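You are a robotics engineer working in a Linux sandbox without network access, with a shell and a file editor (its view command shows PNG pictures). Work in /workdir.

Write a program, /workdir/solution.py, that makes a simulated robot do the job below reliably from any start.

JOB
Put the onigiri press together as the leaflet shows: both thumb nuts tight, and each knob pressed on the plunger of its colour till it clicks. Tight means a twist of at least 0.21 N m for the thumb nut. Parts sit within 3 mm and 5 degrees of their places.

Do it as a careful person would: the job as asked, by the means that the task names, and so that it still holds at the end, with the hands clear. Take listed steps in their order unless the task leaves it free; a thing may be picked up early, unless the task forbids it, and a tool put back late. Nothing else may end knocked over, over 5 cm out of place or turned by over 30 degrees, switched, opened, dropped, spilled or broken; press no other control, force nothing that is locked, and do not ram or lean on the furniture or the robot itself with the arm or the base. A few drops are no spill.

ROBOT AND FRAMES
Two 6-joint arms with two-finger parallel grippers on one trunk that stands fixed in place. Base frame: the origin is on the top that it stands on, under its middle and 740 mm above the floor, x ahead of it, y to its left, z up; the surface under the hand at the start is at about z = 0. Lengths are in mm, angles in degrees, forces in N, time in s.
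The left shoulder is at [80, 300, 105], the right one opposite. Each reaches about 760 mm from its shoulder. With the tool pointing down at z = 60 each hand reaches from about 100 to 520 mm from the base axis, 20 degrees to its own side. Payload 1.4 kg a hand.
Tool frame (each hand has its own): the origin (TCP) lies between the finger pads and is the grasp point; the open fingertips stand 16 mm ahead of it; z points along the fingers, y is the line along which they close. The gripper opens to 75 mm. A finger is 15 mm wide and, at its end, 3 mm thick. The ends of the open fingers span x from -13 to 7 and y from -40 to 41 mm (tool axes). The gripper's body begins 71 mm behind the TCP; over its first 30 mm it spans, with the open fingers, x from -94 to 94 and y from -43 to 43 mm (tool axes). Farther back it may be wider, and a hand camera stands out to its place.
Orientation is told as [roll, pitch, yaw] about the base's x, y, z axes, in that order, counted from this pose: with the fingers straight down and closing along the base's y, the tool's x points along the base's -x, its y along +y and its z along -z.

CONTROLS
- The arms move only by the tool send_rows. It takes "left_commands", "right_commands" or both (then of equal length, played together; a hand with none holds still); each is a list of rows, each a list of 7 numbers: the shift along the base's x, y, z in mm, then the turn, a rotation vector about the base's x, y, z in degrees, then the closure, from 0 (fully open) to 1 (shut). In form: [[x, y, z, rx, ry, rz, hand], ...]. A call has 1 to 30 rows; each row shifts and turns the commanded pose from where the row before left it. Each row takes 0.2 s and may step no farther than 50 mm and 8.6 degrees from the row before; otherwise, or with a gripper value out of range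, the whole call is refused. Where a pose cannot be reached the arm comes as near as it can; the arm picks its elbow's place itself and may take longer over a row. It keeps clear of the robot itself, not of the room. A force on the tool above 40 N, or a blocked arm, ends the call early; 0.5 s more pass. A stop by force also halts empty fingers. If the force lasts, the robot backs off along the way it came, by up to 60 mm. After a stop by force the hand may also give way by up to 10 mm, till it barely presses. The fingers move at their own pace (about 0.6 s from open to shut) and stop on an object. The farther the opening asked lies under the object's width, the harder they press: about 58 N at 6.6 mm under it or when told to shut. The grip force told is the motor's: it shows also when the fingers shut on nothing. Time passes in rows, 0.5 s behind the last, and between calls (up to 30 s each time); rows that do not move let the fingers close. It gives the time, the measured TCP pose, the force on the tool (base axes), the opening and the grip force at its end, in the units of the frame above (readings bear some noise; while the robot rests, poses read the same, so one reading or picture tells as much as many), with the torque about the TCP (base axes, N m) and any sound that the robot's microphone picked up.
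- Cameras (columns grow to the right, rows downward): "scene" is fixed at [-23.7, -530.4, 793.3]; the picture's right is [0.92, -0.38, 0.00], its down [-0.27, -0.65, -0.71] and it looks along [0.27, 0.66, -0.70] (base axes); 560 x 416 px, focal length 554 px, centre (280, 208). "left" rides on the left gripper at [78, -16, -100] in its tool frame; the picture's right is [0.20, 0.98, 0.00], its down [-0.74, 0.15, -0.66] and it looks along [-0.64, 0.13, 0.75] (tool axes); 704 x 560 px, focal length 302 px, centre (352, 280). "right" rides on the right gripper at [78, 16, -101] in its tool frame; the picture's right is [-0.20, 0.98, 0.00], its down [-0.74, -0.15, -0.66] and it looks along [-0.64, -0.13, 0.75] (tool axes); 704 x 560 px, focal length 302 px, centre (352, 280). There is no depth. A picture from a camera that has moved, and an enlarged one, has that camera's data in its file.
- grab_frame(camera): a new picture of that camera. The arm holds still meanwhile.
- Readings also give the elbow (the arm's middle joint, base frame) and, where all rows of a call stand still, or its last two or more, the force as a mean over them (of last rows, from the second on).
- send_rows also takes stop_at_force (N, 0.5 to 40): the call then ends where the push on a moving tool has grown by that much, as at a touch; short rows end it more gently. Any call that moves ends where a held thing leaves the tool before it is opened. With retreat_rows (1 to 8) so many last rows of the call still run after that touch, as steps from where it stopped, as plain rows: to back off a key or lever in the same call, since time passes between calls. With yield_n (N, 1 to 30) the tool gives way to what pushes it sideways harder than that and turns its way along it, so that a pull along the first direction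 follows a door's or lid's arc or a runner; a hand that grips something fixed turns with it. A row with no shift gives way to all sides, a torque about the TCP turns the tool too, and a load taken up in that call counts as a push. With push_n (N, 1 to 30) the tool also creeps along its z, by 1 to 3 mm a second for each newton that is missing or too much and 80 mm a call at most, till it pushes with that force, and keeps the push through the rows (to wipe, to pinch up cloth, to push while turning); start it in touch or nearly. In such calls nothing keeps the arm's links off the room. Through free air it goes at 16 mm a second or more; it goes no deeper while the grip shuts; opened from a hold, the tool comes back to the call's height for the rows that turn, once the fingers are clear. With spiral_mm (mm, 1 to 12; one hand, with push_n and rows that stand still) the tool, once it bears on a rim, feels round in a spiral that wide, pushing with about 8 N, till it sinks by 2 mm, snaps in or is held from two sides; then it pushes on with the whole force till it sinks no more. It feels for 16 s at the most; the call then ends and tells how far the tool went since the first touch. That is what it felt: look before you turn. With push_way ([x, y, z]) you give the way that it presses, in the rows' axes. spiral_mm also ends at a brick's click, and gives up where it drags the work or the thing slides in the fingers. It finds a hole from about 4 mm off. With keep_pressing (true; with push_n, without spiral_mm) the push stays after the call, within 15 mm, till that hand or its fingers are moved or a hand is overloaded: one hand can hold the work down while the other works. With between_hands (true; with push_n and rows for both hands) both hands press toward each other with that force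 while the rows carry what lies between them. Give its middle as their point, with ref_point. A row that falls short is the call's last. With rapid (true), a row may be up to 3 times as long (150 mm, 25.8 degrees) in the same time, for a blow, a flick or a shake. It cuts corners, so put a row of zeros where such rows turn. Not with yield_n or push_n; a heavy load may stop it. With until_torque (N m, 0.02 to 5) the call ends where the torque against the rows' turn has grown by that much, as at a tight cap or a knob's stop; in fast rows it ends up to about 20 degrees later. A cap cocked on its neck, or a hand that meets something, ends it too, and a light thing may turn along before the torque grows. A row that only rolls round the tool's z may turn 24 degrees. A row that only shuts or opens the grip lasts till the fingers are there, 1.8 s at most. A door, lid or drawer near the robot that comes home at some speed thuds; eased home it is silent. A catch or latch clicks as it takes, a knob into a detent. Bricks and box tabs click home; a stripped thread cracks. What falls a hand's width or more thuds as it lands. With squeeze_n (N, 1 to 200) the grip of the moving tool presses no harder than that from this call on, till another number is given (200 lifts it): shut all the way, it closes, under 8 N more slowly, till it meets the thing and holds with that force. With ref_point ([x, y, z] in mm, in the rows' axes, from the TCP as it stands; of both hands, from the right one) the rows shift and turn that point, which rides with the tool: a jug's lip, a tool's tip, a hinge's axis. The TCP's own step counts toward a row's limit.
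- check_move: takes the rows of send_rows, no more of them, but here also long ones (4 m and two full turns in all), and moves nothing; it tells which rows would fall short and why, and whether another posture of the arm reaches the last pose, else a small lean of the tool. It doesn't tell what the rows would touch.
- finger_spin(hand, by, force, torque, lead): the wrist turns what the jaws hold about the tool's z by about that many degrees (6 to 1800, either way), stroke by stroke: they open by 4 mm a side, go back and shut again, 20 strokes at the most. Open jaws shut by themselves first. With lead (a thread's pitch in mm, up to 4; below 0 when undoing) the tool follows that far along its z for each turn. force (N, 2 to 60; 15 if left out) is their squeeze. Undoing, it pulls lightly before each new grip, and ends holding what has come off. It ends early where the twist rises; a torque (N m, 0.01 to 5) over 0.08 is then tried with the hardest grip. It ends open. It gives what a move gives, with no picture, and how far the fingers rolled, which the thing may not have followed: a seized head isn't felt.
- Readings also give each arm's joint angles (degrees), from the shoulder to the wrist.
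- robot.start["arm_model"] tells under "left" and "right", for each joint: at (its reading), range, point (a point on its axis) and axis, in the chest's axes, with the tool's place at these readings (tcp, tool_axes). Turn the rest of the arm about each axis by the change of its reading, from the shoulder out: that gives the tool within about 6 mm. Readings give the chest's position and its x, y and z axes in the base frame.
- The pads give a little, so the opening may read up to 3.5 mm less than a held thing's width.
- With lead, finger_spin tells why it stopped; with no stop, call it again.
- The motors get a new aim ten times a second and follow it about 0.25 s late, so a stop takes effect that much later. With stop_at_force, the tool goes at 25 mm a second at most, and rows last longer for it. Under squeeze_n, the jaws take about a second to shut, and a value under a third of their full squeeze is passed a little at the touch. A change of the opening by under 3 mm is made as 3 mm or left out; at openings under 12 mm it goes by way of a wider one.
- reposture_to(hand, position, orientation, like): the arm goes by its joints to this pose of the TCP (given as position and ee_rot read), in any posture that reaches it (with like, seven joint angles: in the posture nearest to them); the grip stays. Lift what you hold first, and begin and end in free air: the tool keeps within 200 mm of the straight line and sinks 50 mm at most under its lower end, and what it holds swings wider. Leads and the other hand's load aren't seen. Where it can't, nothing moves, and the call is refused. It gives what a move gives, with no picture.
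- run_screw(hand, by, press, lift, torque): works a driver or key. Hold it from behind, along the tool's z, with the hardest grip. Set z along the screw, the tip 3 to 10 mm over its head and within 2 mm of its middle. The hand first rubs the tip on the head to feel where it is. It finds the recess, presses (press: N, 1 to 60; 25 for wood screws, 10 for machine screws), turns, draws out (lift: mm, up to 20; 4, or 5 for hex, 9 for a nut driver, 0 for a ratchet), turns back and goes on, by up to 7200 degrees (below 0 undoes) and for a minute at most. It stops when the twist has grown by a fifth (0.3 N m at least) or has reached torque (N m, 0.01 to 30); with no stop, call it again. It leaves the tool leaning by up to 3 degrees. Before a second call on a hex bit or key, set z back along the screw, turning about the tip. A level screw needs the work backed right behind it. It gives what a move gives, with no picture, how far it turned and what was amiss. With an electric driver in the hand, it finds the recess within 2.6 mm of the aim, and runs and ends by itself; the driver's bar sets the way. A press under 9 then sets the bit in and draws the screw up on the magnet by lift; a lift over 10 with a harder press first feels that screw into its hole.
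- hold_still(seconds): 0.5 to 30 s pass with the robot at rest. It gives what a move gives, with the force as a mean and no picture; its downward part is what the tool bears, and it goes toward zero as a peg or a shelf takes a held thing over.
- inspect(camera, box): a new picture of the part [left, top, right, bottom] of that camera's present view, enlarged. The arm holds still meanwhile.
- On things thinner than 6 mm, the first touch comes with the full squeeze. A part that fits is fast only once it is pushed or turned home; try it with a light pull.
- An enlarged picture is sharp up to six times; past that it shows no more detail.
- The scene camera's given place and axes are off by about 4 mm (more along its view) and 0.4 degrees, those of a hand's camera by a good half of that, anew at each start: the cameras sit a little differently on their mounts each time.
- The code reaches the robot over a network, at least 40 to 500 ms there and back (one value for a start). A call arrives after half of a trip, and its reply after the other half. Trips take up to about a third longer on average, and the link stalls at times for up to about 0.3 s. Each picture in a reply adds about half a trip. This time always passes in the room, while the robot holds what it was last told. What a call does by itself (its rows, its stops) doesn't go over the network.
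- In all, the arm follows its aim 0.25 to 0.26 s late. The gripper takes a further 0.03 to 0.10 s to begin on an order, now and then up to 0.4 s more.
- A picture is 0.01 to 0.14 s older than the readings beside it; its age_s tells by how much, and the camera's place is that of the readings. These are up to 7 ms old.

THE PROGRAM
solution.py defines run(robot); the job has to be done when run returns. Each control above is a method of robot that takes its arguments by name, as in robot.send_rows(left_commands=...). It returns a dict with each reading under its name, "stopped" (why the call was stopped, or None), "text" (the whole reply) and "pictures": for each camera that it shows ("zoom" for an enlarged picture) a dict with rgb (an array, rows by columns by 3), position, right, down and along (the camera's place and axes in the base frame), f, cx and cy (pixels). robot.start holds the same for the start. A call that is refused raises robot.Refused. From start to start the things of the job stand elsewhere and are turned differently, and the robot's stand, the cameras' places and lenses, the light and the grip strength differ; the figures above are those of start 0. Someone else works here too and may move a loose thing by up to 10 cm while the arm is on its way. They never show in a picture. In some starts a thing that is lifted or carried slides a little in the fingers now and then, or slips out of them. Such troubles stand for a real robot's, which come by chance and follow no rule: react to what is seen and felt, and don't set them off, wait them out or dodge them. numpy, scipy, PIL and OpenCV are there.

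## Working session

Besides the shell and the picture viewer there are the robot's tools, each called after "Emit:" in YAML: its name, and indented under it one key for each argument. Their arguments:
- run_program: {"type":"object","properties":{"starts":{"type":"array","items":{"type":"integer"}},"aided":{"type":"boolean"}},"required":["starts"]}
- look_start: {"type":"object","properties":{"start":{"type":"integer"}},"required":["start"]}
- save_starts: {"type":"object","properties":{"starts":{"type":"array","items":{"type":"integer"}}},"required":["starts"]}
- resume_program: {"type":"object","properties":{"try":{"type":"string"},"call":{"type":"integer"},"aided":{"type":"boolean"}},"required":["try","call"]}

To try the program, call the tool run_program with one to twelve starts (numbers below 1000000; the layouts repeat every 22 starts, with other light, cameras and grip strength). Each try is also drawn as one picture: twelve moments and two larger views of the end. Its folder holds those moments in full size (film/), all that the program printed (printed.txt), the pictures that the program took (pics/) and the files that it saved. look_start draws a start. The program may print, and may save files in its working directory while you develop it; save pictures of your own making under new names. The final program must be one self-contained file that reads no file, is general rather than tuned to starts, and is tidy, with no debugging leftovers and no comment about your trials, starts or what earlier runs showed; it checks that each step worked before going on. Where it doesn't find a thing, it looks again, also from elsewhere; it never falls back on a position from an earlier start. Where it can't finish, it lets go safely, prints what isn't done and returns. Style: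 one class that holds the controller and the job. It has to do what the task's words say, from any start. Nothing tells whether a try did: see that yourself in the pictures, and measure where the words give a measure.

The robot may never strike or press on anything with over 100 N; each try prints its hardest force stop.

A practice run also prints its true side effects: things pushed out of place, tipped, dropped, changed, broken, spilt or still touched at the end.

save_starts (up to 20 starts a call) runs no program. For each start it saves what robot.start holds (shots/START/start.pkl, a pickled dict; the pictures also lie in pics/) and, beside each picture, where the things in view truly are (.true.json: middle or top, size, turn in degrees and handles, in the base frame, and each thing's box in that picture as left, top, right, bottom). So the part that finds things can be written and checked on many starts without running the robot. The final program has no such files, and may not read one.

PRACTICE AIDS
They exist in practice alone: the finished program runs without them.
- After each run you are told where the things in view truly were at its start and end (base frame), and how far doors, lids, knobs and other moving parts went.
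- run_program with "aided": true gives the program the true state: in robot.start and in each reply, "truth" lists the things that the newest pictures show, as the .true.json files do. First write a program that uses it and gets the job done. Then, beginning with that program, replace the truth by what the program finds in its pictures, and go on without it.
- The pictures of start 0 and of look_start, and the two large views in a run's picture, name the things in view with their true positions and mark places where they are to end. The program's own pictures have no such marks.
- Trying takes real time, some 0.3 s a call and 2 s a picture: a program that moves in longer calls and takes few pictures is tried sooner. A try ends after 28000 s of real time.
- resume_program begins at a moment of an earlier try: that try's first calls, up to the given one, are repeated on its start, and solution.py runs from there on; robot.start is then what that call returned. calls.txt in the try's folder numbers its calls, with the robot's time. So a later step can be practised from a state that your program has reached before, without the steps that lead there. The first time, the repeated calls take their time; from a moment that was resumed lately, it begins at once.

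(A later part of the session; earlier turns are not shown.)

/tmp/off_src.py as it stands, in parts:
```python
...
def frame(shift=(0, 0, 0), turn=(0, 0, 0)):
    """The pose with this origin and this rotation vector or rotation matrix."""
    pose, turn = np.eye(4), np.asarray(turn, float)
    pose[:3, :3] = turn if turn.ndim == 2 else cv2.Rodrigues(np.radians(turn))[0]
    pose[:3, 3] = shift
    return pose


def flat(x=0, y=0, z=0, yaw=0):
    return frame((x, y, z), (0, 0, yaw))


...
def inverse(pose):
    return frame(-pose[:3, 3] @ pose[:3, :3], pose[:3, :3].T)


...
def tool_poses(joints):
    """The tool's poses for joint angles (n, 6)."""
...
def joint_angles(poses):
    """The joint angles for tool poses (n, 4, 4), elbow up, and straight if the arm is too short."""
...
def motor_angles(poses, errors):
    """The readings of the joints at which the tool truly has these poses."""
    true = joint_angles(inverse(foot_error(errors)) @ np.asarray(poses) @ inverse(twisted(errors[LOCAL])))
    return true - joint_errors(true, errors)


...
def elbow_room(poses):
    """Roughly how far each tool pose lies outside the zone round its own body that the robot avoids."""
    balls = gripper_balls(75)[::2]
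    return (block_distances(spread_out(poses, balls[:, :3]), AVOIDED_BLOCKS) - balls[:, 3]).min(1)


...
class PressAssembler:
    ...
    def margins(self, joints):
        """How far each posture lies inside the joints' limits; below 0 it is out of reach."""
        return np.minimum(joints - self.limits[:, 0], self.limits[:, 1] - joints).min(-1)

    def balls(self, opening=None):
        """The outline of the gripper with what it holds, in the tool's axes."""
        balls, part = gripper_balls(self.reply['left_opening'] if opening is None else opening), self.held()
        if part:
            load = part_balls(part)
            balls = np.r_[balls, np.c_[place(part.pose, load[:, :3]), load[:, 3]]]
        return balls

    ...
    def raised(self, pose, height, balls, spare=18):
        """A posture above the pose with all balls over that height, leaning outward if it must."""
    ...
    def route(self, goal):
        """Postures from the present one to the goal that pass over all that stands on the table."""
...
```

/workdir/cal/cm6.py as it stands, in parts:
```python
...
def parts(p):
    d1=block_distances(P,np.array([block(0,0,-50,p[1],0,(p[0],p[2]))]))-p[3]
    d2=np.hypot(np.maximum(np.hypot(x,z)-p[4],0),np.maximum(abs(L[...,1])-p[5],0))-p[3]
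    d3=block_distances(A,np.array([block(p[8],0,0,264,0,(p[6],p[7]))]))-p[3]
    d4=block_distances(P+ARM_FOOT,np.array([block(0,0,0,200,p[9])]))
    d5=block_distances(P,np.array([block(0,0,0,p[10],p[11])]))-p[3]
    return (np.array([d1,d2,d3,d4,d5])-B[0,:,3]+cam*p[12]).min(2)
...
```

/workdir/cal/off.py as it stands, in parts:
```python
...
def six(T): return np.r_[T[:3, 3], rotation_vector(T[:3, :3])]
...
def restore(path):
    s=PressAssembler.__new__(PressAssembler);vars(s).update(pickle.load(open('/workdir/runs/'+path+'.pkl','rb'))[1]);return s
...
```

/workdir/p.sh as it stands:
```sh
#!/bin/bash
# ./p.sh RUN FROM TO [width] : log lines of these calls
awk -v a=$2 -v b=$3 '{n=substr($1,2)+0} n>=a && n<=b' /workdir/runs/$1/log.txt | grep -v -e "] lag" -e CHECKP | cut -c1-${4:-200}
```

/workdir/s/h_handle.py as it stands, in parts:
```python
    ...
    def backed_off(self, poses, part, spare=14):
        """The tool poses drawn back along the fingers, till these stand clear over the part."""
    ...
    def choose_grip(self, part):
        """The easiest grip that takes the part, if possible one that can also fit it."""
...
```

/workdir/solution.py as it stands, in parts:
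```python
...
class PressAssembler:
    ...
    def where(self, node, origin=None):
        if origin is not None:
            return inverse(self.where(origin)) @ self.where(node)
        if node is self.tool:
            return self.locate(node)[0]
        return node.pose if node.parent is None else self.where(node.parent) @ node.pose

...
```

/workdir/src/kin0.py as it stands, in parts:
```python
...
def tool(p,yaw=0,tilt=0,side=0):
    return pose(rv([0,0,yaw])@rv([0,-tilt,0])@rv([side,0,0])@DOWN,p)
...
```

```bash
cd /workdir; cat s/e_room.py s/d_arm.py; cat x/drop.py; cat cal/off.py
```

```text
# ---------------------------------------------------------------- room to move, and ways to grip

LEAFLET_LEAN = 36
ROBOT_BLOCKS = np.array([block(60, 300, 0, 14, half=(36, 100)), block(60, 300, 0, 60, 42), block(60, 300, 60, 130, 48), block(60, 300, 130, 300, 26),
                         block(60, -300, 0, 400, 95), block(0, 0, 0, 65, 54), block(0, 0, 65, 125, 42), block(-25, 0, 125, 220, 42),
                         block(-75, 0, 220, 400, 60)])
AVOIDED_BLOCKS = np.array([block(60, 300, 0, 400, 72), block(60, 300, 0, 72, 34, (9, 78)),
                           block(0, 0, 0, 400, 62)])

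# For each kind: the height at which it is gripped, the point between the pads that goes there,
# and the shifts of the grip along the part.
GRIPS = {'plate': (6, (0, 0, 12), (0, -30, 30)), 'bar': (6, (0, 0, 12), (0, -32, 32, -63, 63)),
         'ring': (25, (-3, 0, 5), ()), 'plunger': (56, (-3, 0, 4), ()),
         'nut': (12, (-2, 0, 8), ()), 'knob': (21.5, (-2, 0, 5), ())}


def block_distances(points, blocks):
    """How far each point (..., 3) lies outside the nearest of the blocks."""
    beyond = abs(points[..., None, :] - blocks[:, :3]) - blocks[:, 3:6]
    level = beyond[..., :2]
    outside = np.stack([length(np.maximum(level, 0)) + np.minimum(level.max(-1), 0) - blocks[:, 6],
                        beyond[..., 2]], -1)
    return (length(np.maximum(outside, 0)) + np.minimum(outside.max(-1), 0)).min(-1)


def table_grid():
    """Points all over the table within the arm's reach."""
    grid = np.array([(x, y, 15) for x in range(20, 600, 45) for y in range(-260, 800, 45)], float)
    return grid[(length(grid - ARM_FOOT) < 660) & (block_distances(grid, ROBOT_BLOCKS) > 25)]


def gripper_balls(opening):
    """Balls (x, y, z, radius) that outline the gripper and its camera, in the tool's axes."""
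    balls = []
    for z in (16, 11, 5, -2, -10, -20, -30, -40, -50):
        back, thick = np.interp(z, (-50, -6, 16), (-56, -21, -5.5)), np.interp(z, (-50, -6, 16), (24, 8, 3))
        balls += [(x, side * (opening / 2 + y), z, 0) for side in (-1, 1) for y in (0, thick)
                  for x in np.linspace(back, 6, 3 if z > -25 else 5)]
    wide = max(opening / 2 + 25, 43) - 8
    balls += [(x, y, -60, 8) for x in np.linspace(-86, -2, 7) for y in np.linspace(-wide, wide, 7)]
    balls += [(x, y, -71, 8) for x in np.linspace(-86, -2, 5) for y in (-35, 0, 35)]
    balls += [(80, -16, -101, 17), (55, -13, -101, 8), (30, -10, -101, 8), (5, -6, -101, 8), (-78, 0, -85, 18)]
    balls += [(-44, 0, z, 32) for z in (-95, -120, -145, -170)]
    return np.array(balls, float)


def spread_out(poses, points):
    """The points (m, 3) placed by each of the poses (n, 4, 4)."""
    poses = np.asarray(poses)
    return points @ poses[:, :3, :3].transpose(0, 2, 1) + poses[:, None, :3, 3]


def lowest(poses, balls):
    """For each pose, the height of the lowest of the balls."""
    return (spread_out(poses, balls[:, :3])[..., 2] - balls[:, 3]).min(1)


def elbow_room(poses):
    """Roughly how far each tool pose lies outside the zone round its own body that the robot avoids."""
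    balls = gripper_balls(75)[::2]
    return (block_distances(spread_out(poses, balls[:, :3]), AVOIDED_BLOCKS) - balls[:, 3]).min(1)


def part_balls(part):
    """Points that outline a part, as balls in its own axes."""
    points = [part.corners[::max(len(part.corners) // 70, 1)]]
    for x, y, z, a, b, height, radius in part.blocks:
        levels = np.linspace(z - height, z + height, int(height // 6) + 2)
        around = circle(radius, 8) if radius else [(u, v) for u in np.linspace(-a, a, 23) for v in (-b, 0, b)]
        points.append([(x + u, y + v, level) for u, v in around for level in levels])
    points = np.concatenate(points)
    return np.c_[points, np.zeros(len(points))]


def closing_lines(part):
    """The lines across the part: the jaws' axes (y closes), the width, and how far the contacts are offset."""
    height, _, shifts = GRIPS[part.kind]
    if part.kind in ('plate', 'bar'):
        return [(flat(shift, 0, height, yaw), 2 * part.blocks[0, 4], 0) for yaw in (0, 180) for shift in shifts]
    if part.kind == 'ring':
        corners, yaws = np.add(lobes(part.shape), [0, 0, 4]), range(0, 360, 10 if part.period else 15)
    elif part.kind == 'nut':
        corners, yaws = np.c_[circle(15.5, 8), np.zeros(8)], np.arange(22.5, 380, 15)
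    else:
        corners, yaws = np.array([(0, 0, part.blocks[-1, 6])]), range(0, 360, 15)
    lines = []
    for yaw in yaws:
        along, across = polar(1, yaw), polar(1, yaw + 90)
        reaches = [corners[:, :2] @ (side * across) + corners[:, 2] for side in (1, -1)]
        touches = [corners[reach > reach.max() - 0.3, :2] @ along for reach in reaches]
        low, high = max(map(min, touches)), min(map(max, touches))
        middle = along * (low + high) / 2 + across * (reaches[0].max() - reaches[1].max()) / 2
        if low - high < 8:
            lines.append((flat(*middle, height, yaw), reaches[0].max() + reaches[1].max(), max(low - high, 0)))
    if part.kind != 'plunger':
        lines += [(frame(part.middle, (turn, 0, 0)), 2 * part.middle[2], 0) for turn in (90, -90)]
    return lines


def grips(part):
    """All ways to grip the part, as arrays: the tool's pose in the part's axes, tilted about the closing line."""
    pads, rows = np.array(GRIPS[part.kind][1], float), []
    lines = closing_lines(part)
    for tilt, shallow in product(range(-180, 180, 5), (False, True)):
        if shallow and (abs(tilt) < 35 or pads[2] > 10):
            continue
        tool = frame(turn=(0, -tilt, 0)) @ frame(turn=DOWN) @ frame((0, 0, -12) if shallow else -pads)
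        tips = place(tool, [(6, 0, 16), (-5.5, 0, 16)])[:, 2].min() + GRIPS[part.kind][0]
        tool = flat(z=max(2.5 - tips, 0) * (abs(tilt) < 60)) @ tool
        for jaws, width, skew in lines:
            square = part.period > 0 and skew < 0.3 and jaws[2, 2] > 0.5
            cost = length(jaws[:2, 3]) / 50 + skew / 3 + shallow
            rows.append((jaws @ tool, jaws, width, tilt if jaws[2, 2] > 0.5 else 180, square, cost))
    return Record(**dict(zip(('pose', 'jaws', 'width', 'tilt', 'square', 'cost'), map(np.array, zip(*rows)))))


def chosen(ways, index):
    """One of the ways, or some of them."""
    return Record(**{key: values[index] for key, values in vars(ways).items()})
# ---------------------------------------------------------------- the left arm

ARM_FOOT = np.array([60.0, 300.0, 0.0])
SHOULDER_AT = np.array([20.0, 105.0])
UPPER_ARM, FOREARM, FOREARM_BEND, WRIST = 264.0, 252.2, 13.76, 74.0
TCP_FROM_WRIST = np.array([44.0, 0.0, 166.3])
ARM_JOINTS = [0, 1, 3, 4, 5, 6]
PARKED = np.array([0.0, -15.0, 75.0, 80.0, 90.0, 0.0])
STIFFNESS = np.array([80.0, 80.0, 80.0, 8.0, 8.0, 6.0])  # N m per radian

# What the readings miss: joint offsets, the sag of three joints, a twist of the arm's foot, and a
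# twist of the tool that holds only near the present posture.
OFFSETS, SAG, FOOT, LOCAL = slice(0, 6), slice(6, 9), slice(9, 15), slice(15, 21)
ERROR_MEAN = np.r_[np.zeros(6), 0.06, 0.0, 0.35, 0, 0, -1, 0, -0.9, 0, np.zeros(6)]
ERROR_SPREAD = np.r_[0.4, 0.8, 1.2, 2.3, 1.4, 2.6, 0.06, 0.15, 0.25, 5, 2.5, 2.5, 0.2, 0.3, 0.1,
                     [0.5] * 3, [0.2] * 3]


def link_ends(joints):
    """The elbow, the forearm's end and the wrist as (reach, height), for joint angles (..., 6)."""
    upper = joints[..., 1]
    slopes = np.radians([upper, upper + joints[..., 2] - FOREARM_BEND, joints[..., 1:4].sum(-1)])
    links = [size * np.stack([np.sin(slope), np.cos(slope)], -1)
             for size, slope in zip((UPPER_ARM, FOREARM, WRIST), slopes)]
    return SHOULDER_AT + np.cumsum(links, 0)


def tool_poses(joints):
    """The tool's poses for joint angles (n, 6)."""
    swing = Rotation.from_euler('z', -joints[:, :1], degrees=True)
    angles = np.c_[joints[:, 1:4].sum(1) - 180, joints[:, 4] - 90, joints[:, 5]]
    poses = np.tile(np.eye(4), (len(joints), 1, 1))
    poses[:, :3, :3] = (swing * Rotation.from_euler('YXZ', angles, degrees=True)).as_matrix() @ DOWN
    reach, height = link_ends(joints)[2].T
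    poses[:, :3, 3] = (ARM_FOOT + swing.apply(np.c_[reach, 0 * reach, height])
                       + poses[:, :3, :3] @ TCP_FROM_WRIST)
    return poses


def joint_angles(poses):
    """The joint angles for tool poses (n, 4, 4), elbow up, and straight if the arm is too short."""
    wrist = poses[:, :3, 3] - poses[:, :3, :3] @ TCP_FROM_WRIST - ARM_FOOT
    swing = -np.arctan2(wrist[:, 1], wrist[:, 0])
    hand = Rotation.from_euler('z', swing[:, None]).as_matrix() @ poses[:, :3, :3] @ DOWN
    pitch = np.pi + np.arctan2(hand[:, 0, 2], hand[:, 2, 2])
    tilt = np.pi / 2 - np.arcsin(np.clip(hand[:, 1, 2], -1, 1))
    roll = np.arctan2(hand[:, 1, 0], hand[:, 1, 1])
    reach = length(wrist[:, :2]) - SHOULDER_AT[0] - WRIST * np.sin(pitch)
    height = wrist[:, 2] - SHOULDER_AT[1] - WRIST * np.cos(pitch)
    cosine = (reach ** 2 + height ** 2 - UPPER_ARM ** 2 - FOREARM ** 2) / (2 * UPPER_ARM * FOREARM)
    bend = np.arccos(np.clip(cosine, -1, 1))
    upper = np.arctan2(reach, height) - np.arctan2(FOREARM * np.sin(bend), UPPER_ARM + FOREARM * cosine)
    elbow = bend + np.radians(FOREARM_BEND)
    return np.degrees(np.c_[swing, upper, elbow, pitch - upper - elbow, tilt, roll])


def wrist_balls(poses):
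    """For tool poses (n, 4, 4), the centres of balls round the wrist's motors, and their radii."""
    wrist = poses[:, :3, 3] - poses[:, :3, :3] @ TCP_FROM_WRIST
    across = unit(np.cross(UP, wrist - ARM_FOOT))
    outward = unit(np.cross(poses[:, :3, 2], across))
    back = np.cross(outward, across)
    steps = np.stack([48 * outward, 75 * outward, 40 * (outward + back), WRIST * back], 1)
    return wrist[:, None] + steps, np.array([35, 36, 36, 45])


def joint_errors(joints, errors):
    """How far the true joint angles lie from the readings: offsets, and sag under the arm's weight."""
    elbow, forearm, wrist = link_ends(joints)[..., 0]
    tool = tool_poses(joints)
    hand = length(place(inverse(frame(ARM_FOOT)), (tool @ [-40, 0, -100, 1])[:, :3])[:, :2])
    weights = np.array([13, 10, 7, 9])[:, None] / 1000
    levers = np.array([(SHOULDER_AT[0] + elbow) / 2, (elbow + forearm) / 2, wrist, hand])
    torques = [(weights * (levers - pivot))[first:].sum(0)
               for first, pivot in enumerate((SHOULDER_AT[0], elbow, forearm))]
    deviation = np.tile(errors[OFFSETS], (len(joints), 1))
    deviation[:, 1:4] += np.transpose(torques) * errors[SAG]
    return deviation


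def foot_error(errors):
    return frame(ARM_FOOT) @ twisted(errors[FOOT]) @ frame(-ARM_FOOT)


def true_poses(joints, errors):
    """Where the tool truly is when the motors read these joint angles."""
    return foot_error(errors) @ tool_poses(joints + joint_errors(joints, errors)) @ twisted(errors[LOCAL])


def motor_angles(poses, errors):
    """The readings of the joints at which the tool truly has these poses."""
    true = joint_angles(inverse(foot_error(errors)) @ np.asarray(poses) @ inverse(twisted(errors[LOCAL])))
    return true - joint_errors(true, errors)


def yielding(joints, point, force):
    """How far the soft joints give way when a point of the tool presses down with this force."""
    heights = (tool_poses(joints + np.r_[np.zeros((1, 6)), 0.1 * np.eye(6)]) @ np.r_[point, 1])[:, 2]
    levers = (heights[1:] - heights[0]) / np.radians(0.1) / 1000
    return np.degrees(force * levers / STIFFNESS)


class Dropper(Dev):
    def fit(s, part):
        rng = s.rng
        if s.held() is not part and part.sure and not part.fallen and part.name not in s.moved:
            s.moved.add(part.name)
            if rng.random() < MOVE:
                d = polar(rng.uniform(20, 100), rng.uniform(0, 360)); part.pose = frame((*d, 0)) @ part.pose @ flat(yaw=rng.uniform(-30, 30)); LOG('MOVED', part.name, d)
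        if part.name == s.base_at:
            s.base_at = None; d = polar(rng.uniform(20, 80), rng.uniform(0, 360)) * [.6, 1]; s.base.pose = frame((*d, 0)) @ s.base.pose @ flat(yaw=rng.uniform(-12, 12)); LOG('MOVED base', d)
        super().fit(part)
    def travel(s, goal):
        rng, part = s.rng, s.held()
        if part and part.name not in s.tested and rng.random() < CHANCE.get(part.kind, 0.3) * DROP:
            s.tested.add(part.name); s.checkpoint('before_' + part.name.replace(' ', '_'))
            path = s.route(goal)
            if path is not None:
                u = min(rng.uniform(0.2, 1.2), 1); rows = s.rows_along(path); n = max(int(u * len(rows)), 1)
                rs = rows_through([s.command, *rows[:n + 2]], s.closure)
                for r in rs[n:]: r[6] = closure_for(s.width + 15)
                rs += [[0, 0, 0, 0, 0, 0, closure_for(s.width + 15)]] * 2
                for i in range(0, len(rs), 30): s.take(s.robot.send_rows(left_commands=rs[i:i + 30]))
                s.command = s.tool.reading if s.halt else rows[:n + 2][-1]
                LOG('DROPPED', part.name, round(u, 2), s.where(part)[:3, 3])
                raise Trouble('dropped')
        if part: s.tested.add(part.name)
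        super().travel(goal)
    def find_fallen(s, part):
        ok = super().find_fallen(part)
        th = vars(SPY[0]).get('truth') or []
        th = th['things'] if isinstance(th, dict) else th
        LOG('FOUND' if ok else 'NOTFOUND', part.name, ok and (place(s.where(part), part.middle), round(lean(s.where(part)))), [t.get('centre') for t in th if t['name'].split()[-2:] == part.name.split()[-2:]])
        s.checkpoint('found_%d' % SPY[0].n)
        return ok
CHANCE = {'plate': 0.1, 'bar': 0.4, 'ring': 0.15, 'plunger': 0.25, 'nut': 0.25, 'knob': 0.12}
DROP, MOVE = 1, 0.12
def run(robot):
    a = Dropper(robot) if not FROM else Dropper.restore(robot, FROM)
    try:
        if not FROM:
            a.tested, a.moved = set(), set(); a.rng = np.random.default_rng(int(robot.start['pictures']['left']['rgb'].sum()))
            a.base_at = a.steps()[a.rng.integers(13)].name if a.rng.random() < 0.7 else None
            a.begin(); LOG('survey', len(a.known()), len(a.visited)); a.checkpoint('survey')
        for k, v in dict(moved=set(), base_at=None).items(): vars(a).setdefault(k, v)
        for p in a.parts.values(): vars(p).setdefault('doubts', 0)
        a.assemble(); a.leave()
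        print('END', [p.name for p in a.steps() if not a.done(p)], 'cpu', round(time.process_time()))
    except Exception:
        LOG(traceback.format_exc()); a.checkpoint('error'); print('CRASH')
    a.state()
FROM = ''
import os;os.environ['OMP_NUM_THREADS']='1';os.environ['OPENBLAS_NUM_THREADS']='1'
import sys,pickle,glob,time,json
exec(compile(''.join(open(f).read() for f in sorted(glob.glob('/workdir/s/[a-x]_*.py'))),'/tmp/off_src.py','exec'))
open('/tmp/off_src.py','w').write(''.join(open(f).read() for f in sorted(glob.glob('/workdir/s/[a-x]_*.py'))))
np.set_printoptions(precision=2, suppress=True, linewidth=200)
def six(T): return np.r_[T[:3, 3], rotation_vector(T[:3, :3])]
def tpose(t):
    T=flat(*t['centre'][:2],0,t['yaw']);n=t['name']
    return T@flat(0,-4.3 if 'triangle' in n else .8 if 'heart' in n else 0)
def restore(path):
    s=PressAssembler.__new__(PressAssembler);vars(s).update(pickle.load(open('/workdir/runs/'+path+'.pkl','rb'))[1]);return s
FILL={7:[('green knob',250,420)],3:[('thumb nut',300,430)],20:[('thumb nut',330,350)]}
def layout(k):
    a=PressAssembler(Record(start=pickle.load(open(f'/workdir/shots/{k}/start.pkl','rb'))))
    th=json.load(open(f'/workdir/shots/{k}/pics/000_right.true.json'))['things']+[dict(name=n,centre=[x,y,0],yaw=0) for n,x,y in FILL.get(k,[])]
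    for t in th:
        for p in a.parts.values():
            if p.pose is None and (t['name'].split()[-2:]==p.name.split()[-2:] or p.kind=='base' and 'press base' in t['name']):
                a.assume(p,None,tpose(t if p.kind!='base' else {**t,'yaw':t['yaw']%180-180}),ON_TABLE);p.sure=True;break
    a.place_leaflet();return a
```

```bash
cd /workdir; ./p.sh 041_start213 295 335 220
```

```text
[295 t415]   look x1.0 0.2s tririn q0.93 v0.3; guibar q0.92 v0.3
[301 t420]   look x1.2 0.2s tririn q0.72 v0.3; guibar q0.92 v0.3
[301 t420] line_up guide bar 40 [-0.15  0.53 -0.47  0.03 -0.09 -0.03] hand [  0.4    0.01  19.94 179.63  -0.18   7.51]
[302 t423] lowered [ 0.07 -0.15  0.96 -0.11 -0.23 -0.12] [-1.0, 0.1, 2.5] None
[306 t427]   look x1.3 0.2s bas q0.79 v0.5; guibar q0.96 v0.5; tririn q0.95 v0.3
[306 t427] confirm guide bar True [ 0.45  0.49  1.46 -0.15 -0.19  0.04]
[306 t427] DONE guide bar wall 449
[310 t431]   look x1.0 0.3s hearin q0.88 v0.5; pinkno q0.73 v1.0; tririn q0.83 v0.7; yelkno q0.87 v0.5; grekno q0.84 v1.0; secthunut q0.70 v1.0; firthunut? q0.86 v1.0; firthunut? q0.87 v1.0
[313 t433] plan first thumb nut 0 52.64 0.65
[313 t433] MISHAP RuntimeError('no free way for the arm') | travel:1291 < travel:2263 < pick:1704 < fit:1926 < fit:2247 < step:2136 < assemble:2149
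[317 t436] plan first thumb nut 0 52.64 0.65
[317 t436] MISHAP RuntimeError('no free way for the arm') | travel:1291 < travel:2263 < pick:1704 < fit:1926 < fit:2247 < step:2136 < assemble:2149
[321 t440] plan first thumb nut 0 52.64 0.65
[321 t440] MISHAP RuntimeError('no free way for the arm') | travel:1291 < travel:2263 < pick:1704 < fit:1926 < fit:2247 < step:2136 < assemble:2149
[325 t443] plan first thumb nut 0 52.64 0.65
[325 t443] MISHAP RuntimeError('no free way for the arm') | travel:1291 < travel:2263 < pick:1704 < fit:1926 < fit:2247 < step:2136 < assemble:2149
[329 t446] plan first thumb nut 0 52.64 0.65
[329 t446] MISHAP RuntimeError('no free way for the arm') | travel:1291 < travel:2263 < pick:1704 < fit:1926 < fit:2247 < step:2136 < assemble:2149
[333 t450] plan first thumb nut 0 52.64 0.65
[333 t450] MISHAP RuntimeError('no free way for the arm') | travel:1291 < travel:2263 < pick:1704 < fit:1926 < fit:2247 < step:2136 < assemble:2149
```

```bash
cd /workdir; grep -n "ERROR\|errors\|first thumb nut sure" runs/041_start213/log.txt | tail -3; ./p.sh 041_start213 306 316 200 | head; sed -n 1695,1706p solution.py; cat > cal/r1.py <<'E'
from off import *
a=restore('041_start213/guide_bar')
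a.allowed=lambda *x,**k: True
for p in a.parts.values():
    if p.pose is not None: print(p.name,p.sure,six(a.where(p)))
print(a.leaflet, a.tool.joints)
E
cd cal; python3 r1.py; grep -A20 "^\[35[0-9] " ../runs/041_start213/log.txt | tail -18 | cut -c1-150
```

```text
268:[351 t468]      first thumb nut sure [157.6  416.36  -0.    -0.    -0.    24.58]
270:[351 t468]     errors [ 0.08  0.08 -0.2   0.79 -2.54  3.43  0.06  0.14  0.23  0.5   0.1  -2.08  0.23 -0.97 -0.01 -0.01  0.01 -0.01 -0.02 -0.01 -0.  ] cam [-1.52  1.35 -2.36 -0.02 -0.02 -0.19]
[306 t427]   look x1.3 0.2s bas q0.79 v0.5; guibar q0.96 v0.5; tririn q0.95 v0.3
[306 t427] confirm guide bar True [ 0.45  0.49  1.46 -0.15 -0.19  0.04]
[306 t427] DONE guide bar wall 449
[310 t431]   look x1.0 0.3s hearin q0.88 v0.5; pinkno q0.73 v1.0; tririn q0.83 v0.7; yelkno q0.87 v0.5; grekno q0.84 v1.0; secthunut q0.70 v1.0; firthunut? q0.86 v1.0; firthunut? q0.87 v1.0
[313 t433] plan first thumb nut 0 52.64 0.65
[313 t433] MISHAP RuntimeError('no free way for the arm') | travel:1291 < travel:2263 < pick:1704 < fit:1926 < fit:2247 < step:2136 < assemble:2149
                shift = gap(planned_at, self.where(part))
                return part.sure and length(shift[:3]) < 6 and length(shift[3:6 if part.period else 5]) < 8

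            def grip_pose():
                return self.where(part) @ plan.way.pose

            self.closure = closure_for(plan.opening)
            above = self.raised(self.backed_off(grip_pose(), part), 105, self.balls(plan.opening))
            if above is not None:
                self.travel(above)
                self.look()
            if not unmoved():
base True [331.48 336.91  -0.17   0.1    0.2  -88.99]
mould plate True [331.78 336.31  19.98   0.29  -0.17 -89.17]
guide bar True [331.12 336.95  90.67   0.2   -0.11  91.05]
heart ring True [331.46 399.42  30.75   0.26   0.   -88.78]
heart plunger True [331.35 398.72  37.46   0.3   -0.17 -89.14]
pink knob True [130.69 476.01  -0.17   0.06   0.07   0.49]
triangle ring True [332.49 336.67  30.82   0.02  -0.19  30.76]
triangle plunger True [332.85 336.96  37.24  -0.    -0.34  30.8 ]
yellow knob True [466.1  496.74  -0.07   0.06  -0.01   4.22]
round ring True [332.43 273.71  30.65  -0.16  -0.21 105.27]
round plunger True [331.84 273.92  36.91   0.08  -0.3    0.72]
green knob True [312.45 510.86  -0.08   0.1   -0.02  -3.11]
first thumb nut False [157.74 416.24  -0.08   0.07   0.05  17.14]
second thumb nut True [463.44 557.1    0.02   0.01  -0.01  15.86]
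568.246954956492 [  4.66   1.59 102.49  76.12  97.44 -87.67]
[351 t468] lag [-1.55 -2.2  -0.5   0.2  -0.2  -0.  ]
[351 t468]      base sure [331.54 336.86  -0.16   0.11   0.2  -88.99]
[351 t468]      mould plate sure [331.84 336.26  19.98   0.29  -0.17 -89.17]
[351 t468]      guide bar sure [331.13 336.9   90.68   0.2   -0.11  91.05]
[351 t468]      heart ring sure [331.51 399.37  30.76   0.26   0.   -88.79]
[351 t468]      heart plunger sure [331.41 398.67  37.47   0.31  -0.17 -89.14]
[351 t468]      pink knob sure [130.76 475.98  -0.16   0.07   0.07   0.49]
[351 t468]      triangle ring sure [332.54 336.62  30.82   0.02  -0.2   30.76]
[351 t468]      triangle plunger sure [332.9  336.91  37.25  -0.    -0.34  30.8 ]
[351 t468]      yellow knob sure [466.17 496.69  -0.07   0.05  -0.01   4.2 ]
[351 t468]      round ring sure [332.49 273.66  30.66  -0.16  -0.22 105.27]
[351 t468]      round plunger sure [331.9  273.87  36.92   0.08  -0.3    0.72]
[351 t468]      green knob sure [312.51 510.82  -0.09   0.11  -0.02  -3.11]
[351 t468]      first thumb nut sure [157.6  416.36  -0.    -0.    -0.    24.58]
[351 t468]      second thumb nut sure [463.52 557.06   0.02   0.01  -0.01  15.85]
[351 t468]     errors [ 0.08  0.08 -0.2   0.79 -2.54  3.43  0.06  0.14  0.23  0.5   0.1  -2.08  0.23 -0.97 -0.01 -0.01  0.01 -0.01 -0.02 -0.01 -0.  ] 
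```

```bash
cd /workdir/cal; cat > r1.py <<'E'
from off import *
a=restore('041_start213/guide_bar')
a.allowed=lambda *x,**k: True
n=a.parts['first thumb nut']; n.sure=True; n.pose=flat(157.6,416.36,0,24.58)
plan=a.choose_grip(n); print(plan.way.tilt, plan.opening)
g=a.where(n)@plan.way.pose
above=a.raised(a.backed_off(g,n),105,a.balls(plan.opening)); print(above, a.margins(above), motor_angles([g],a.errors))
for op in (32,52.6):
  a.reply['left_opening']=op
  r=a.route(above); print(op, None if r is None else len(r))
  if r is not None:
    print(elbow_room(tool_poses(r)).min(), elbow_room(tool_poses(r[-1:])), elbow_room(tool_poses(r[:1])))
print(a.limits)
E
python3 r1.py; sed -n 305,322p ../runs/041_start213/calls.txt | cut -c1-200
```

```text
0 52.64026550784989
[-57.78 -18.53 120.29  77.41  93.16  30.96] 10.587782564422568 [[-58.16 -14.03 140.76  52.49  93.17  30.59]]
32 102
-10.865438390678122 [29.01] [144.93]
52.6 102
-10.853057059923273 [29.01] [144.93]
[[-148.    173.  ]
 [ -88.    118.  ]
 [  25.76  175.  ]
 [ -88.     88.  ]
 [   2.    178.  ]
 [-118.    118.  ]]
305 426.8 s send_rows
306 427.0 s inspect
307 427.7 s check_move
308 428.1 s check_move
309 430.9 s send_rows
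310 431.1 s grab_frame
311 432.6 s send_rows
312 432.7 s check_move
313 432.9 s check_move
314 435.0 s send_rows
315 436.1 s send_rows
316 436.3 s check_move
317 436.5 s check_move
318 438.6 s send_rows
319 439.5 s send_rows
320 439.7 s check_move
321 439.9 s check_move
322 442.0 s send_rows
```

```bash
cd /workdir/cal; ls ../runs/041_start213/pics | tail -4; sed -n 306,311p ../runs/041_start213/log.txt >/dev/null; grep -n "^\[30[6-9] \|^\[31[0-7] " ../runs/041_start213/log.txt | cut -c1-250
```

```text
344_zoom.json
344_zoom.png
348_left.json
348_left.png
229:[306 t427]   look x1.3 0.2s bas q0.79 v0.5; guibar q0.96 v0.5; tririn q0.95 v0.3
230:[306 t427] confirm guide bar True [ 0.45  0.49  1.46 -0.15 -0.19  0.04]
231:[306 t427] DONE guide bar wall 449
232:[306 t427] CHECKPOINT guide_bar call 306
233:[309 t431] lag [ 0.36 -0.72 -0.42 -0.43  0.18  0.04]
234:[310 t431]   look x1.0 0.3s hearin q0.88 v0.5; pinkno q0.73 v1.0; tririn q0.83 v0.7; yelkno q0.87 v0.5; grekno q0.84 v1.0; secthunut q0.70 v1.0; firthunut? q0.86 v1.0; firthunut? q0.87 v1.0
235:[313 t433] plan first thumb nut 0 52.64 0.65
236:[313 t433] MISHAP RuntimeError('no free way for the arm') | travel:1291 < travel:2263 < pick:1704 < fit:1926 < fit:2247 < step:2136 < assemble:2149
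237:[317 t436] plan first thumb nut 0 52.64 0.65
238:[317 t436] MISHAP RuntimeError('no free way for the arm') | travel:1291 < travel:2263 < pick:1704 < fit:1926 < fit:2247 < step:2136 < assemble:2149
```

```bash
cd /workdir/cal; ls ../runs/041_start213/pics | grep -E "^3(0[5-9]|1)" | tr '\n' ' '; cat > r1.py <<'E'
from off import *
a=restore('041_start213/guide_bar')
a.allowed=lambda *x,**k: True
n=a.parts['first thumb nut']; n.sure=True; n.pose=flat(157.6,416.36,0,24.58)
for f in sorted(glob.glob('../runs/041_start213/pics/3[01]*.json')):
    d=json.load(open(f))
    if not 'position' in d: print(d.keys()); continue
    R=np.c_[d['right'],d['down'],d['along']]; T=frame(d['position'],R)@inverse(a.mount)
    print(f[-14:], joint_angles(T[None])[0], T[:3,3], elbow_room([T]))
E
python3 r1.py
```

```text
309_zoom.json 309_zoom.png 313_zoom.json 313_zoom.png 315_left.json 315_left.png 317_zoom.json 317_zoom.png /300_left.json [ 4.68  7.   82.92 84.49 92.94  2.14] [336.31 284.28 184.05] [99.75]
/302_left.json [ 4.37  6.2  92.01 76.66 92.93  1.96] [336.94 285.83 148.75] [100.92]
/309_zoom.json [ 4.27  5.9  96.54 72.36 92.37  1.81] [336.9  284.8  130.22] [100.82]
/313_zoom.json [ 4.42  5.93 90.54 78.11 92.41  1.93] [335.93 284.2  156.26] [99.64]
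/315_left.json [  0.43  40.93  49.87  79.26  98.46 -94.78] [542.89 364.24 133.08] [334.22]
/317_zoom.json [  0.2   48.69  54.44  74.93  97.7  -94.95] [542.41 364.02  49.41] [339.46]
```

```bash
cd /workdir/cal; sed -i "s#pics/3\[01\]\*.json#pics/3[2-9]*.json#" r1.py; python3 r1.py; grep -c . ../runs/041_start213/calls.txt; grep -E "grab|inspect" ../runs/041_start213/calls.txt | tail -5
```

```text
/324_zoom.json [  0.19  49.25  56.61  72.79  97.73 -94.71] [541.32 364.21  35.37] [339.23]
/328_zoom.json [  0.1   49.81  52.71  76.02  97.77 -94.79] [543.52 365.1   48.15] [341.31]
/330_left.json [  4.45   2.11  93.83  84.2   97.36 -87.85] [341.56 343.19 169.81] [145.22]
/332_left.json [  4.52   2.16  93.51  84.58  97.35 -87.83] [341.19 342.88 170.99] [144.92]
/338_zoom.json [  4.68   1.56  97.98  80.49  97.27 -87.75] [341.23 341.85 154.05] [144.73]
/344_zoom.json [  4.66   1.59 102.49  76.12  97.44 -87.67] [341.27 342.45 134.3 ] [145.]
/348_left.json [-22.89 -42.25 118.76  85.15 103.18 -67.19] [142.15 418.72 195.4 ] [-15.14]
351
293 413.7 s grab_frame
295 415.2 s grab_frame
301 420.1 s inspect
306 427.0 s inspect
310 431.1 s grab_frame
```

```bash
cd /workdir; grep -v -e "] lag" -e CHECKP runs/041_start217/log.txt | awk '{n=substr($1,2)+0} n>=478' | grep -v "^\[[0-9]* t[0-9]*\] spot" | cut -c1-170 | awk '{n=substr($1,2)+0} n<=520 || /MISHAP|DONE|FOUND|confirm|lowered|DROP|put_down|plan|<|examined/' | head -90
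```

```text
[479 t595] grip round plunger 10.7 12.0
[481 t597]   look x2.3 0.1s rouplu q0.89 v0.8
[481 t597] hold [ 0.49 -0.48 -0.04 -0.51 -0.43  0.98]
[482 t601]    < send_rows None heard: thud
[482 t601] DROPPED round plunger 0.88 [371.79 132.5  123.47]
[482 t601] MISHAP RuntimeError('dropped') | travel:2261 < fit:1937 < fit:2247 < step:2136 < assemble:2149
[489 t608]   look x1.0 0.2s bas q0.80 v0.8; moupla q0.90 v0.4; guibar q0.87 v0.8 c0.6; hearin q0.91 v0.8; heaplu q0.74 v0.5; tririn q0.95 v0.8; triplu q0.74 v0.5; yelkno 
[493 t612]   look x1.7 0.2s bas q0.71 v0.6; moupla q0.93 v0.3; guibar q0.82 v0.4 c0.5; tririn q0.95 v0.3; grekno q0.93 v1.0; firthunut q0.82 v1.0; secthunut q0.91 v1.0
[497 t614]   look x1.7 0.2s bas q0.76 v0.7; moupla q0.90 v0.4; guibar q0.82 v0.4 c0.5; hearin q0.91 v0.5; heaplu q0.85 v0.4; rourin! q0.11 v0.3; grekno q0.86 v0.4; firthu
[501 t618]   look x1.7 0.2s bas q0.72 v0.5; moupla q0.94 v0.4; hearin q0.81 v0.6; heaplu q0.76 v0.5; pinkno q0.84 v1.0; tririn q0.87 v0.8; triplu q0.81 v0.5; yelkno q0.89
[501 t618] examined round plunger [ 183.21  240.24   22.41 -100.87   51.6   -72.55] 101.93 0.85
[502 t618]   look x3.3 0.1s rouplu q0.83 v1.0
[504 t623]   look x3.3 0.1s rouplu q0.87 v1.0; grekno q0.86 v0.9
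[504 t623] FOUND round plunger (array([226.44, 249.07,  11.54]), 102) [[218.0, 247.0, 13.0]]
[508 t625] plan round plunger 105 36.0 19.74
[511 t629]   look x1.0 0.2s bas q0.80 v0.7; moupla q0.91 v0.3; guibar q0.90 v0.3 c0.6; hearin q0.97 v0.3; pinkno q0.82 v1.0; tririn q0.95 v0.5; rourin! q0.12 v1.0 c0.4; r
[514 t630]   look x2.5 0.1s rouplu q0.70 v1.0; grekno q0.81 v0.8
[520 t638] grip round plunger 10.5 12.0
[522 t639] put_down round plunger [ 196.76  101.87   21.04  -26.51 -102.21   89.61] 90.96
[528 t650] lowered [-1.08  1.27  0.72 -0.05  0.3  -0.05] [-1.0, -0.1, 1.6] None
[545 t667] examined round plunger [ 198.07   91.05   22.09  113.09   68.74 -105.03] 102.46 0.86
[548 t671] FOUND round plunger (array([163.38,  61.72,  10.46]), 101) [[158.0, 62.0, 13.0]]
[550 t673] plan round plunger -95 36.0 19.96
[565 t690] put_down round plunger [232.74  16.17  21.05 -94.52  38.58  79.72] 90.95
[572 t701] lowered [ 1.38  1.01 -0.08  0.11  0.07 -0.05] [-0.3, -0.3, 0.1] None
[585 t716] examined round plunger [228.16  21.    20.31 -68.9  120.06 113.37] 101.36 0.86
[590 t722] FOUND round plunger (array([206.85,  59.28,  11.15]), 101) [[200.0, 57.0, 13.0]]
[592 t723] plan round plunger -75 36.0 19.18
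[603 t734] put_down round plunger [241.29 122.08   7.37   5.88  22.07  88.82] 20.59
[609 t744] lowered [-0.43 -0.74 -0.82  0.02 -0.16 -0.02] [-1.0, 1.2, 0.8] None
[612 t747] plan round plunger 10 36.0 0.21
[641 t777] lowered [-0.18  0.19 -0.09 -0.08  0.06 -0.01] [1.5, -1.4, 3.7] None
[644 t780] confirm round plunger True [-0.02  0.23 -0.26  0.01  0.1  -0.  ]
[644 t780] DONE round plunger wall 814
[644 t780] plan guide bar -20 44.0 3.03
[683 t824] lowered [-0.48 -0.26  7.09 -0.46  0.22 -0.22] [0.0, 1.4, 6.0] None
[685 t829] lowered [-0.7  -0.07  1.22 -0.37  0.34  0.04] [1.2, 0.1, 0.8] None
[689 t832] confirm guide bar True [-0.95 -0.16  1.45 -0.06  0.61 -0.01]
[689 t832] DONE guide bar wall 885
[689 t832] plan first thumb nut 5 52.64 0.94
[710 t860] MISHAP RuntimeError('the press is not where it was') | check_press:1970 < fit:1939 < fit:2247 < step:2136 < assemble:2149
[730 t878] lowered [-0.73 -0.36 -0.6   0.24  0.16  0.38] [4.5, 1.1, 4.4] None
[733 t881] confirm first thumb nut True [-0.46  0.01 -0.12  0.06  0.35 -0.  ]
[813 t1010]    < send_rows stopped in row 3 (left hand): the torque grew by the amount asked; the commanded pose is now the measured one 
[821 t1019] confirm first thumb nut True [-0.6  -0.94  0.35  0.21 -0.06  0.  ]
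[821 t1019] DONE first thumb nut wall 1169
[821 t1019] plan second thumb nut 15 52.64 0.86
[849 t1047] lowered [-0.24  0.53  3.54  0.37 -0.29  0.04] [0.3, -1.1, 3.9] None
[851 t1052] lowered [-0.55 -0.26 -0.27 -0.   -0.15  0.14] [0.8, -1.1, 4.5] None
[854 t1054] confirm second thumb nut True [-0.32 -0.26 -0.27  0.02  0.11 -0.  ]
[949 t1194]    < send_rows stopped in row 3 (left hand): the torque grew by the amount asked; the commanded pose is now the measured one 
[957 t1204] confirm second thumb nut True [-0.36 -0.96  0.07 -0.12  0.01  0.  ]
[957 t1204] DONE second thumb nut wall 1469
[959 t1206] plan pink knob 15 55.0 0.4
[987 t1234] lowered [-0.27  1.23 -0.05  0.17 -0.04  0.24] [2.4, -0.2, 3.1] None
[993 t1241]    < send_rows None heard: snap
[997 t1246] confirm pink knob True [ 0.39  1.06 -0.47 -0.31  0.18  0.  ]
[997 t1246] DONE pink knob wall 1526
[997 t1246] plan yellow knob 15 55.0 0.32
[1007 t1260]    < send_rows None heard: thud, thud
[1007 t1260] DROPPED yellow knob 0.64 [443.31 251.35 173.45]
[1007 t1260] MISHAP RuntimeError('dropped') | travel:2261 < fit:1937 < fit:2247 < step:2136 < assemble:2149
[1018 t1277] examined yellow knob [527.94 297.75  29.12 136.7  112.65   5.83] 175.32 0.84
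[1021 t1283] FOUND yellow knob (array([529.2 , 297.86,  14.54]), 175) [[520.0, 298.0, 15.0]]
[1021 t1283] plan yellow knob -165 55.0 28.37
[1030 t1294] put_down yellow knob [ 209.94   99.97   29.77 -179.87    0.71   -0.37] 179.73
[1035 t1304] lowered [-0.05  0.23  0.02  0.13  0.    0.11] [0.7, -0.2, 2.0] None
[1052 t1320] examined yellow knob [211.34 102.89  28.55 111.06 141.18  -4.  ] 177.43 0.85
[1057 t1327] FOUND yellow knob (array([211.31, 102.15,  13.93]), 177) [[204.0, 101.0, 15.0]]
[1060 t1329] plan yellow knob 150 55.0 21.34
[1075 t1342] put_down yellow knob [175.42  80.33  19.86 -96.79 -96.34 117.05] 98.8
[1080 t1352] lowered [ 0.73  0.99  0.33 -0.11 -0.3   0.29] [0.9, -0.8, 1.6] None
[1097 t1367] examined yellow knob [ 182.68   85.79   10.91   88.43   58.77 -126.04] 79.38 0.86
[1102 t1374] FOUND yellow knob (array([172.47,  76.05,  13.48]), 80) [[165.0, 75.0, 14.0]]
[1103 t1374] plan yellow knob 55 43.0 12.35
[1136 t1409] lowered [ 2.49  0.16  1.2  -0.38 -0.58 -0.14] [0.4, 1.2, 0.1] None
[1141 t1421]    < send_rows stopped in row 8 (left hand): the arm was blocked; the commanded pose is now the measured one stops so far: 1
[1142 t1422]    < send_rows None stops so far: 1
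[1143 t1423]    < send_rows None stops so far: 1
[1144 t1424]    < send_rows None stops so far: 1
[1145 t1424] confirm yellow knob True [ 2.72  0.99  0.25 -0.19  0.34  0.  ]
[1145 t1424] plan yellow knob 15 55.0 0.53
[1146 t1427]    < send_rows None stops so far: 1
[1147 t1428]    < send_rows None stops so far: 1
[1148 t1429]    < send_rows None stops so far: 1
[1149 t1430]    < send_rows None stops so far: 1
[1149 t1430] MISHAP RuntimeError('the arm is held back') | come_to_rest:1308 < travel:1293 < travel:2263 < pick:1704 < fit:1926 < fit:2247 < step:2136 < assemble:2149
[1150 t1431]    < send_rows None stops so far: 1
[1151 t1433]    < send_rows None stops so far: 1
[1151 t1433] plan yellow knob 15 55.0 0.52
```

```bash
cd /workdir; cat s/a_geom.py; sed -n 1,30p s/b_models.py; sed -n 95,187p s/b_models.py
```

```text
"""Puts the onigiri press together with the left arm and its hand camera.

Lengths are in mm and angles in degrees. A pose is a 4 x 4 matrix, and a twist is six numbers: a
shift and a rotation vector, both in the axes of the pose that it changes.
"""
import re
from collections import Counter
from itertools import product
from types import SimpleNamespace as Record

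import cv2
import numpy as np
from scipy.ndimage import gaussian_filter
from scipy.spatial import KDTree
from scipy.spatial.transform import Rotation

cv2.setNumThreads(1)

DOWN = np.diag([-1.0, 1.0, -1.0])
UP = np.array([0.0, 0.0, 1.0])


# ---------------------------------------------------------------- poses

def frame(shift=(0, 0, 0), turn=(0, 0, 0)):
    """The pose with this origin and this rotation vector or rotation matrix."""
    pose, turn = np.eye(4), np.asarray(turn, float)
    pose[:3, :3] = turn if turn.ndim == 2 else cv2.Rodrigues(np.radians(turn))[0]
    pose[:3, 3] = shift
    return pose


def flat(x=0, y=0, z=0, yaw=0):
    return frame((x, y, z), (0, 0, yaw))


def twisted(twist):
    return frame(twist[:3], twist[3:])


def inverse(pose):
    return frame(-pose[:3, 3] @ pose[:3, :3], pose[:3, :3].T)


def rotation_vector(matrix):
    return Rotation.from_matrix(matrix).as_rotvec(degrees=True)


def gap(start, end):
    """The twist that leads from one pose to the other."""
    step = inverse(start) @ end
    return np.r_[step[:3, 3], rotation_vector(step[:3, :3])]


def adjoint(pose):
    """Turns a twist in the pose's own axes into one in the axes that the pose is given in."""
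    turn = pose[:3, :3]
    lever = np.radians(np.cross(pose[:3, 3], turn.T).T)
    return np.block([[turn, lever], [np.zeros((3, 3)), turn]])


def place(pose, points):
    return np.asarray(points, float) @ pose[:3, :3].T + pose[:3, 3]


def length(vector):
    return np.linalg.norm(vector, axis=-1)


def unit(vector):
    return vector / (length(vector)[..., None] + 1e-12)


def heading(pose):
    return np.degrees(np.arctan2(pose[1, 0], pose[0, 0]))


def lean(pose):
    """The angle between the pose's z axis and the vertical."""
    return np.degrees(np.arccos(np.clip(pose[2, 2], -1, 1)))


def settled(pose):
    """Where a part that is let go on the table comes to rest: upright, unless it leans far over."""
    if lean(pose) > 45:
        return pose
    upright = frame(turn=lean(pose) * unit(np.cross(pose[:3, 2], UP))) @ pose
    return flat(*pose[:2, 3], yaw=heading(upright))


def polar(radius, angle):
    return radius * np.array([np.cos(np.radians(angle)), np.sin(np.radians(angle))]).T


def straight(start, end, shift=10, turn=4):
    """Evenly spaced poses after start up to end."""
    step = gap(start, end)
    count = int(max(length(step[:3]) / shift, length(step[3:]) / turn)) + 1
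    return [start @ twisted(step * (i + 1) / count) for i in range(count)]


# ---------------------------------------------------------------- shapes of the parts

COLOURS = {'heart': 'pink', 'triangle': 'yellow', 'round': 'green'}
PITCH, POST, PIN = 63.0, 116.0, 31.5
SLAB_TOP, SHOULDER, THREAD_TOP = 20.0, 90.8, 114.0
PLATE_TOP, STUD_TOP, RING_TOP, STEM_TOP = 10.7, 17.0, 36.0, 90.0
BAR_TOP, NUT_TOP, KNOB_TOP = 11.0, 18.0, 29.7
NUT_LEAD_IN, KNOB_BORE = 4.2, 14.0
TIGHT = 0.5  # N m as the motors read it, the joints' friction included

# The kinds of parts in the leaflet's order, and how far each slides down into its place.
ENTRIES = {'plate': 10, 'ring': 6.5, 'plunger': 29.6, 'bar': 37, 'nut': NUT_LEAD_IN, 'knob': KNOB_BORE}


def arc(centre, radius, first, last, count):
    return centre + polar(radius, np.linspace(first, last, count))


def circle(radius, count=24):
    return polar(radius, np.arange(count) * 360 / count)


def rectangle(x, y):
    return np.array([[x, -y], [x, y], [-x, y], [-x, -y]], float)


def lobes(shape):
    """The circles (x, y, radius) at the corners of a plunger's foot."""
    if shape == 'round':
        return [(0, 0, 21.0)]


def base_model():
    meshes = [solid([(rectangle(134, 43), 3.4), (rectangle(134, 43), SLAB_TOP - 1.6),
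                     (rectangle(132.4, 41.4), SLAB_TOP)], 'red')]
    blocks = [block(0, 0, 0, SLAB_TOP, half=(134, 43))]
    for side in (-1, 1):
        meshes += [lathe([(9, SLAB_TOP), (9, SHOULDER), (4, SHOULDER), (4, THREAD_TOP - 1.5),
                          (2.8, THREAD_TOP)], '', side * POST),
                   lathe([(3.4, SLAB_TOP), (3.4, SLAB_TOP + 5), (1.7, SLAB_TOP + 9)], '',
                         side * PIN, 12)]
        blocks += [block(side * POST, 0, 0, SHOULDER, 9), block(side * POST, 0, 0, THREAD_TOP, 4),
                   block(side * PIN, 0, 0, SLAB_TOP + 10, 4)]
    return joined(*meshes), blocks


def plate_model():
    meshes = [prism(rectangle(98, 28), 0, PLATE_TOP, 'grey')]
    meshes += [hole(4.55, x, PLATE_TOP) for x in (-PIN, PIN)]
    blocks = [block(0, 0, 0, PLATE_TOP, half=(98, 28))]
    for shape, x in zip(COLOURS, (-PITCH, 0, PITCH)):
        steps = (0.1, PLATE_TOP), (0.1, 14.1), (-1.7, STUD_TOP)
        meshes.append(solid([(outline(shape, margin), z) for margin, z in steps], COLOURS[shape], x))
        blocks += shape_blocks(shape, 0, 0, STUD_TOP, x)
    return joined(*meshes), blocks


def ring_model(shape):
    steps = (4, 0), (4, RING_TOP), (2.7, RING_TOP), (1.2, RING_TOP - 6.8), (1.2, 0)
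    mesh = solid([(outline(shape, margin), z) for margin, z in steps], COLOURS[shape], tube=True)
    return mesh, shape_blocks(shape, 4, 0, RING_TOP)


def plunger_model(shape):
    mesh = joined(prism(outline(shape, 0), 0, 6.1, COLOURS[shape]),
                  lathe([(6.05, 6.1), (6.05, 82.4), (2.7, STEM_TOP)], COLOURS[shape]))
    return mesh, shape_blocks(shape, 0, 0, 6.1) + [block(0, 0, 0, STEM_TOP, 6)]


def bar_model():
    mesh = joined(prism(rectangle(132, 16), 0, BAR_TOP, 'wood'),
                  *[hole(7.2, x, BAR_TOP) for x in (-PITCH, 0, PITCH)],
                  *[hole(4.6, x, BAR_TOP) for x in (-POST, POST)])
    return mesh, [block(0, 0, 0, BAR_TOP, half=(132, 16))]


def nut_model():
    mesh = joined(lathe([(9, 0), (9, 6)], 'grey', count=16),
                  prism(circle(15.5, 8), 6, NUT_TOP, 'grey'), hole(4.25, 0, NUT_TOP))
    return mesh, [block(0, 0, 0, 6, 9), block(0, 0, 6, NUT_TOP, 15.5)]


def knob_model(shape):
    profile = (12, 0.5), (12, 13.8), (15.7, 18.3), (15.7, 25.4), (12, KNOB_TOP)
    mesh = lathe(profile, COLOURS[shape], count=32)
    return mesh, [block(0, 0, 0, 18, 12), block(0, 0, 18, KNOB_TOP, 15.5)]


def make_parts():
    """Every part by name. It looks the same after a turn by its period; 0 means any turn."""
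    periods = {'heart': 360, 'triangle': 120, 'round': 0}
    table = [('base', 'base', None, 180, base_model()), ('mould plate', 'plate', None, 360, plate_model()),
             ('guide bar', 'bar', None, 180, bar_model())]
    for shape in COLOURS:
        table += [(shape + ' ring', 'ring', shape, periods[shape], ring_model(shape)),
                  (shape + ' plunger', 'plunger', shape, periods[shape], plunger_model(shape)),
                  (COLOURS[shape] + ' knob', 'knob', shape, 0, knob_model(shape))]
    table += [(which + ' thumb nut', 'nut', None, 45, nut_model()) for which in ('first', 'second')]
    parts = {}
    for name, kind, shape, period, (mesh, blocks) in table:
        corners = np.unique(mesh.faces.reshape(-1, 3).round(2), axis=0)
        parts[name] = Record(name=name, kind=kind, shape=shape, period=period, mesh=mesh,
                             blocks=np.array(blocks, float), corners=corners,
                             middle=UP * corners[:, 2].max() / 2, parent=None, pose=None, sure=False,
                             score=0, fast=False, fallen=False, seen=0, doubts=0, came_from=None)
    return parts


def finger_sections(opening, side, margin=0):
    """One finger as (outline, z) sections in the tool's axes."""
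    sections = []
    for z, back, thick in ((-50, -56, 24), (-6, -21, 8), (16 + margin, -5.5, 3)):
        middle = [(back + 6) / 2, side * (opening + thick) / 2]
        sections.append((rectangle((6 - back) / 2 + margin, thick / 2 + margin) + middle, z))
    return sections


def gripper_faces(opening):
    """Triangles that cover the gripper as its camera sees it, in the tool's axes."""
    body = prism(rectangle(52, max(opening / 2 + 28, 48)) - [42, 0], -95, -48, '')
    return joined(body, *[solid(finger_sections(opening, side, 1.5), '') for side in (-1, 1)]).faces
```

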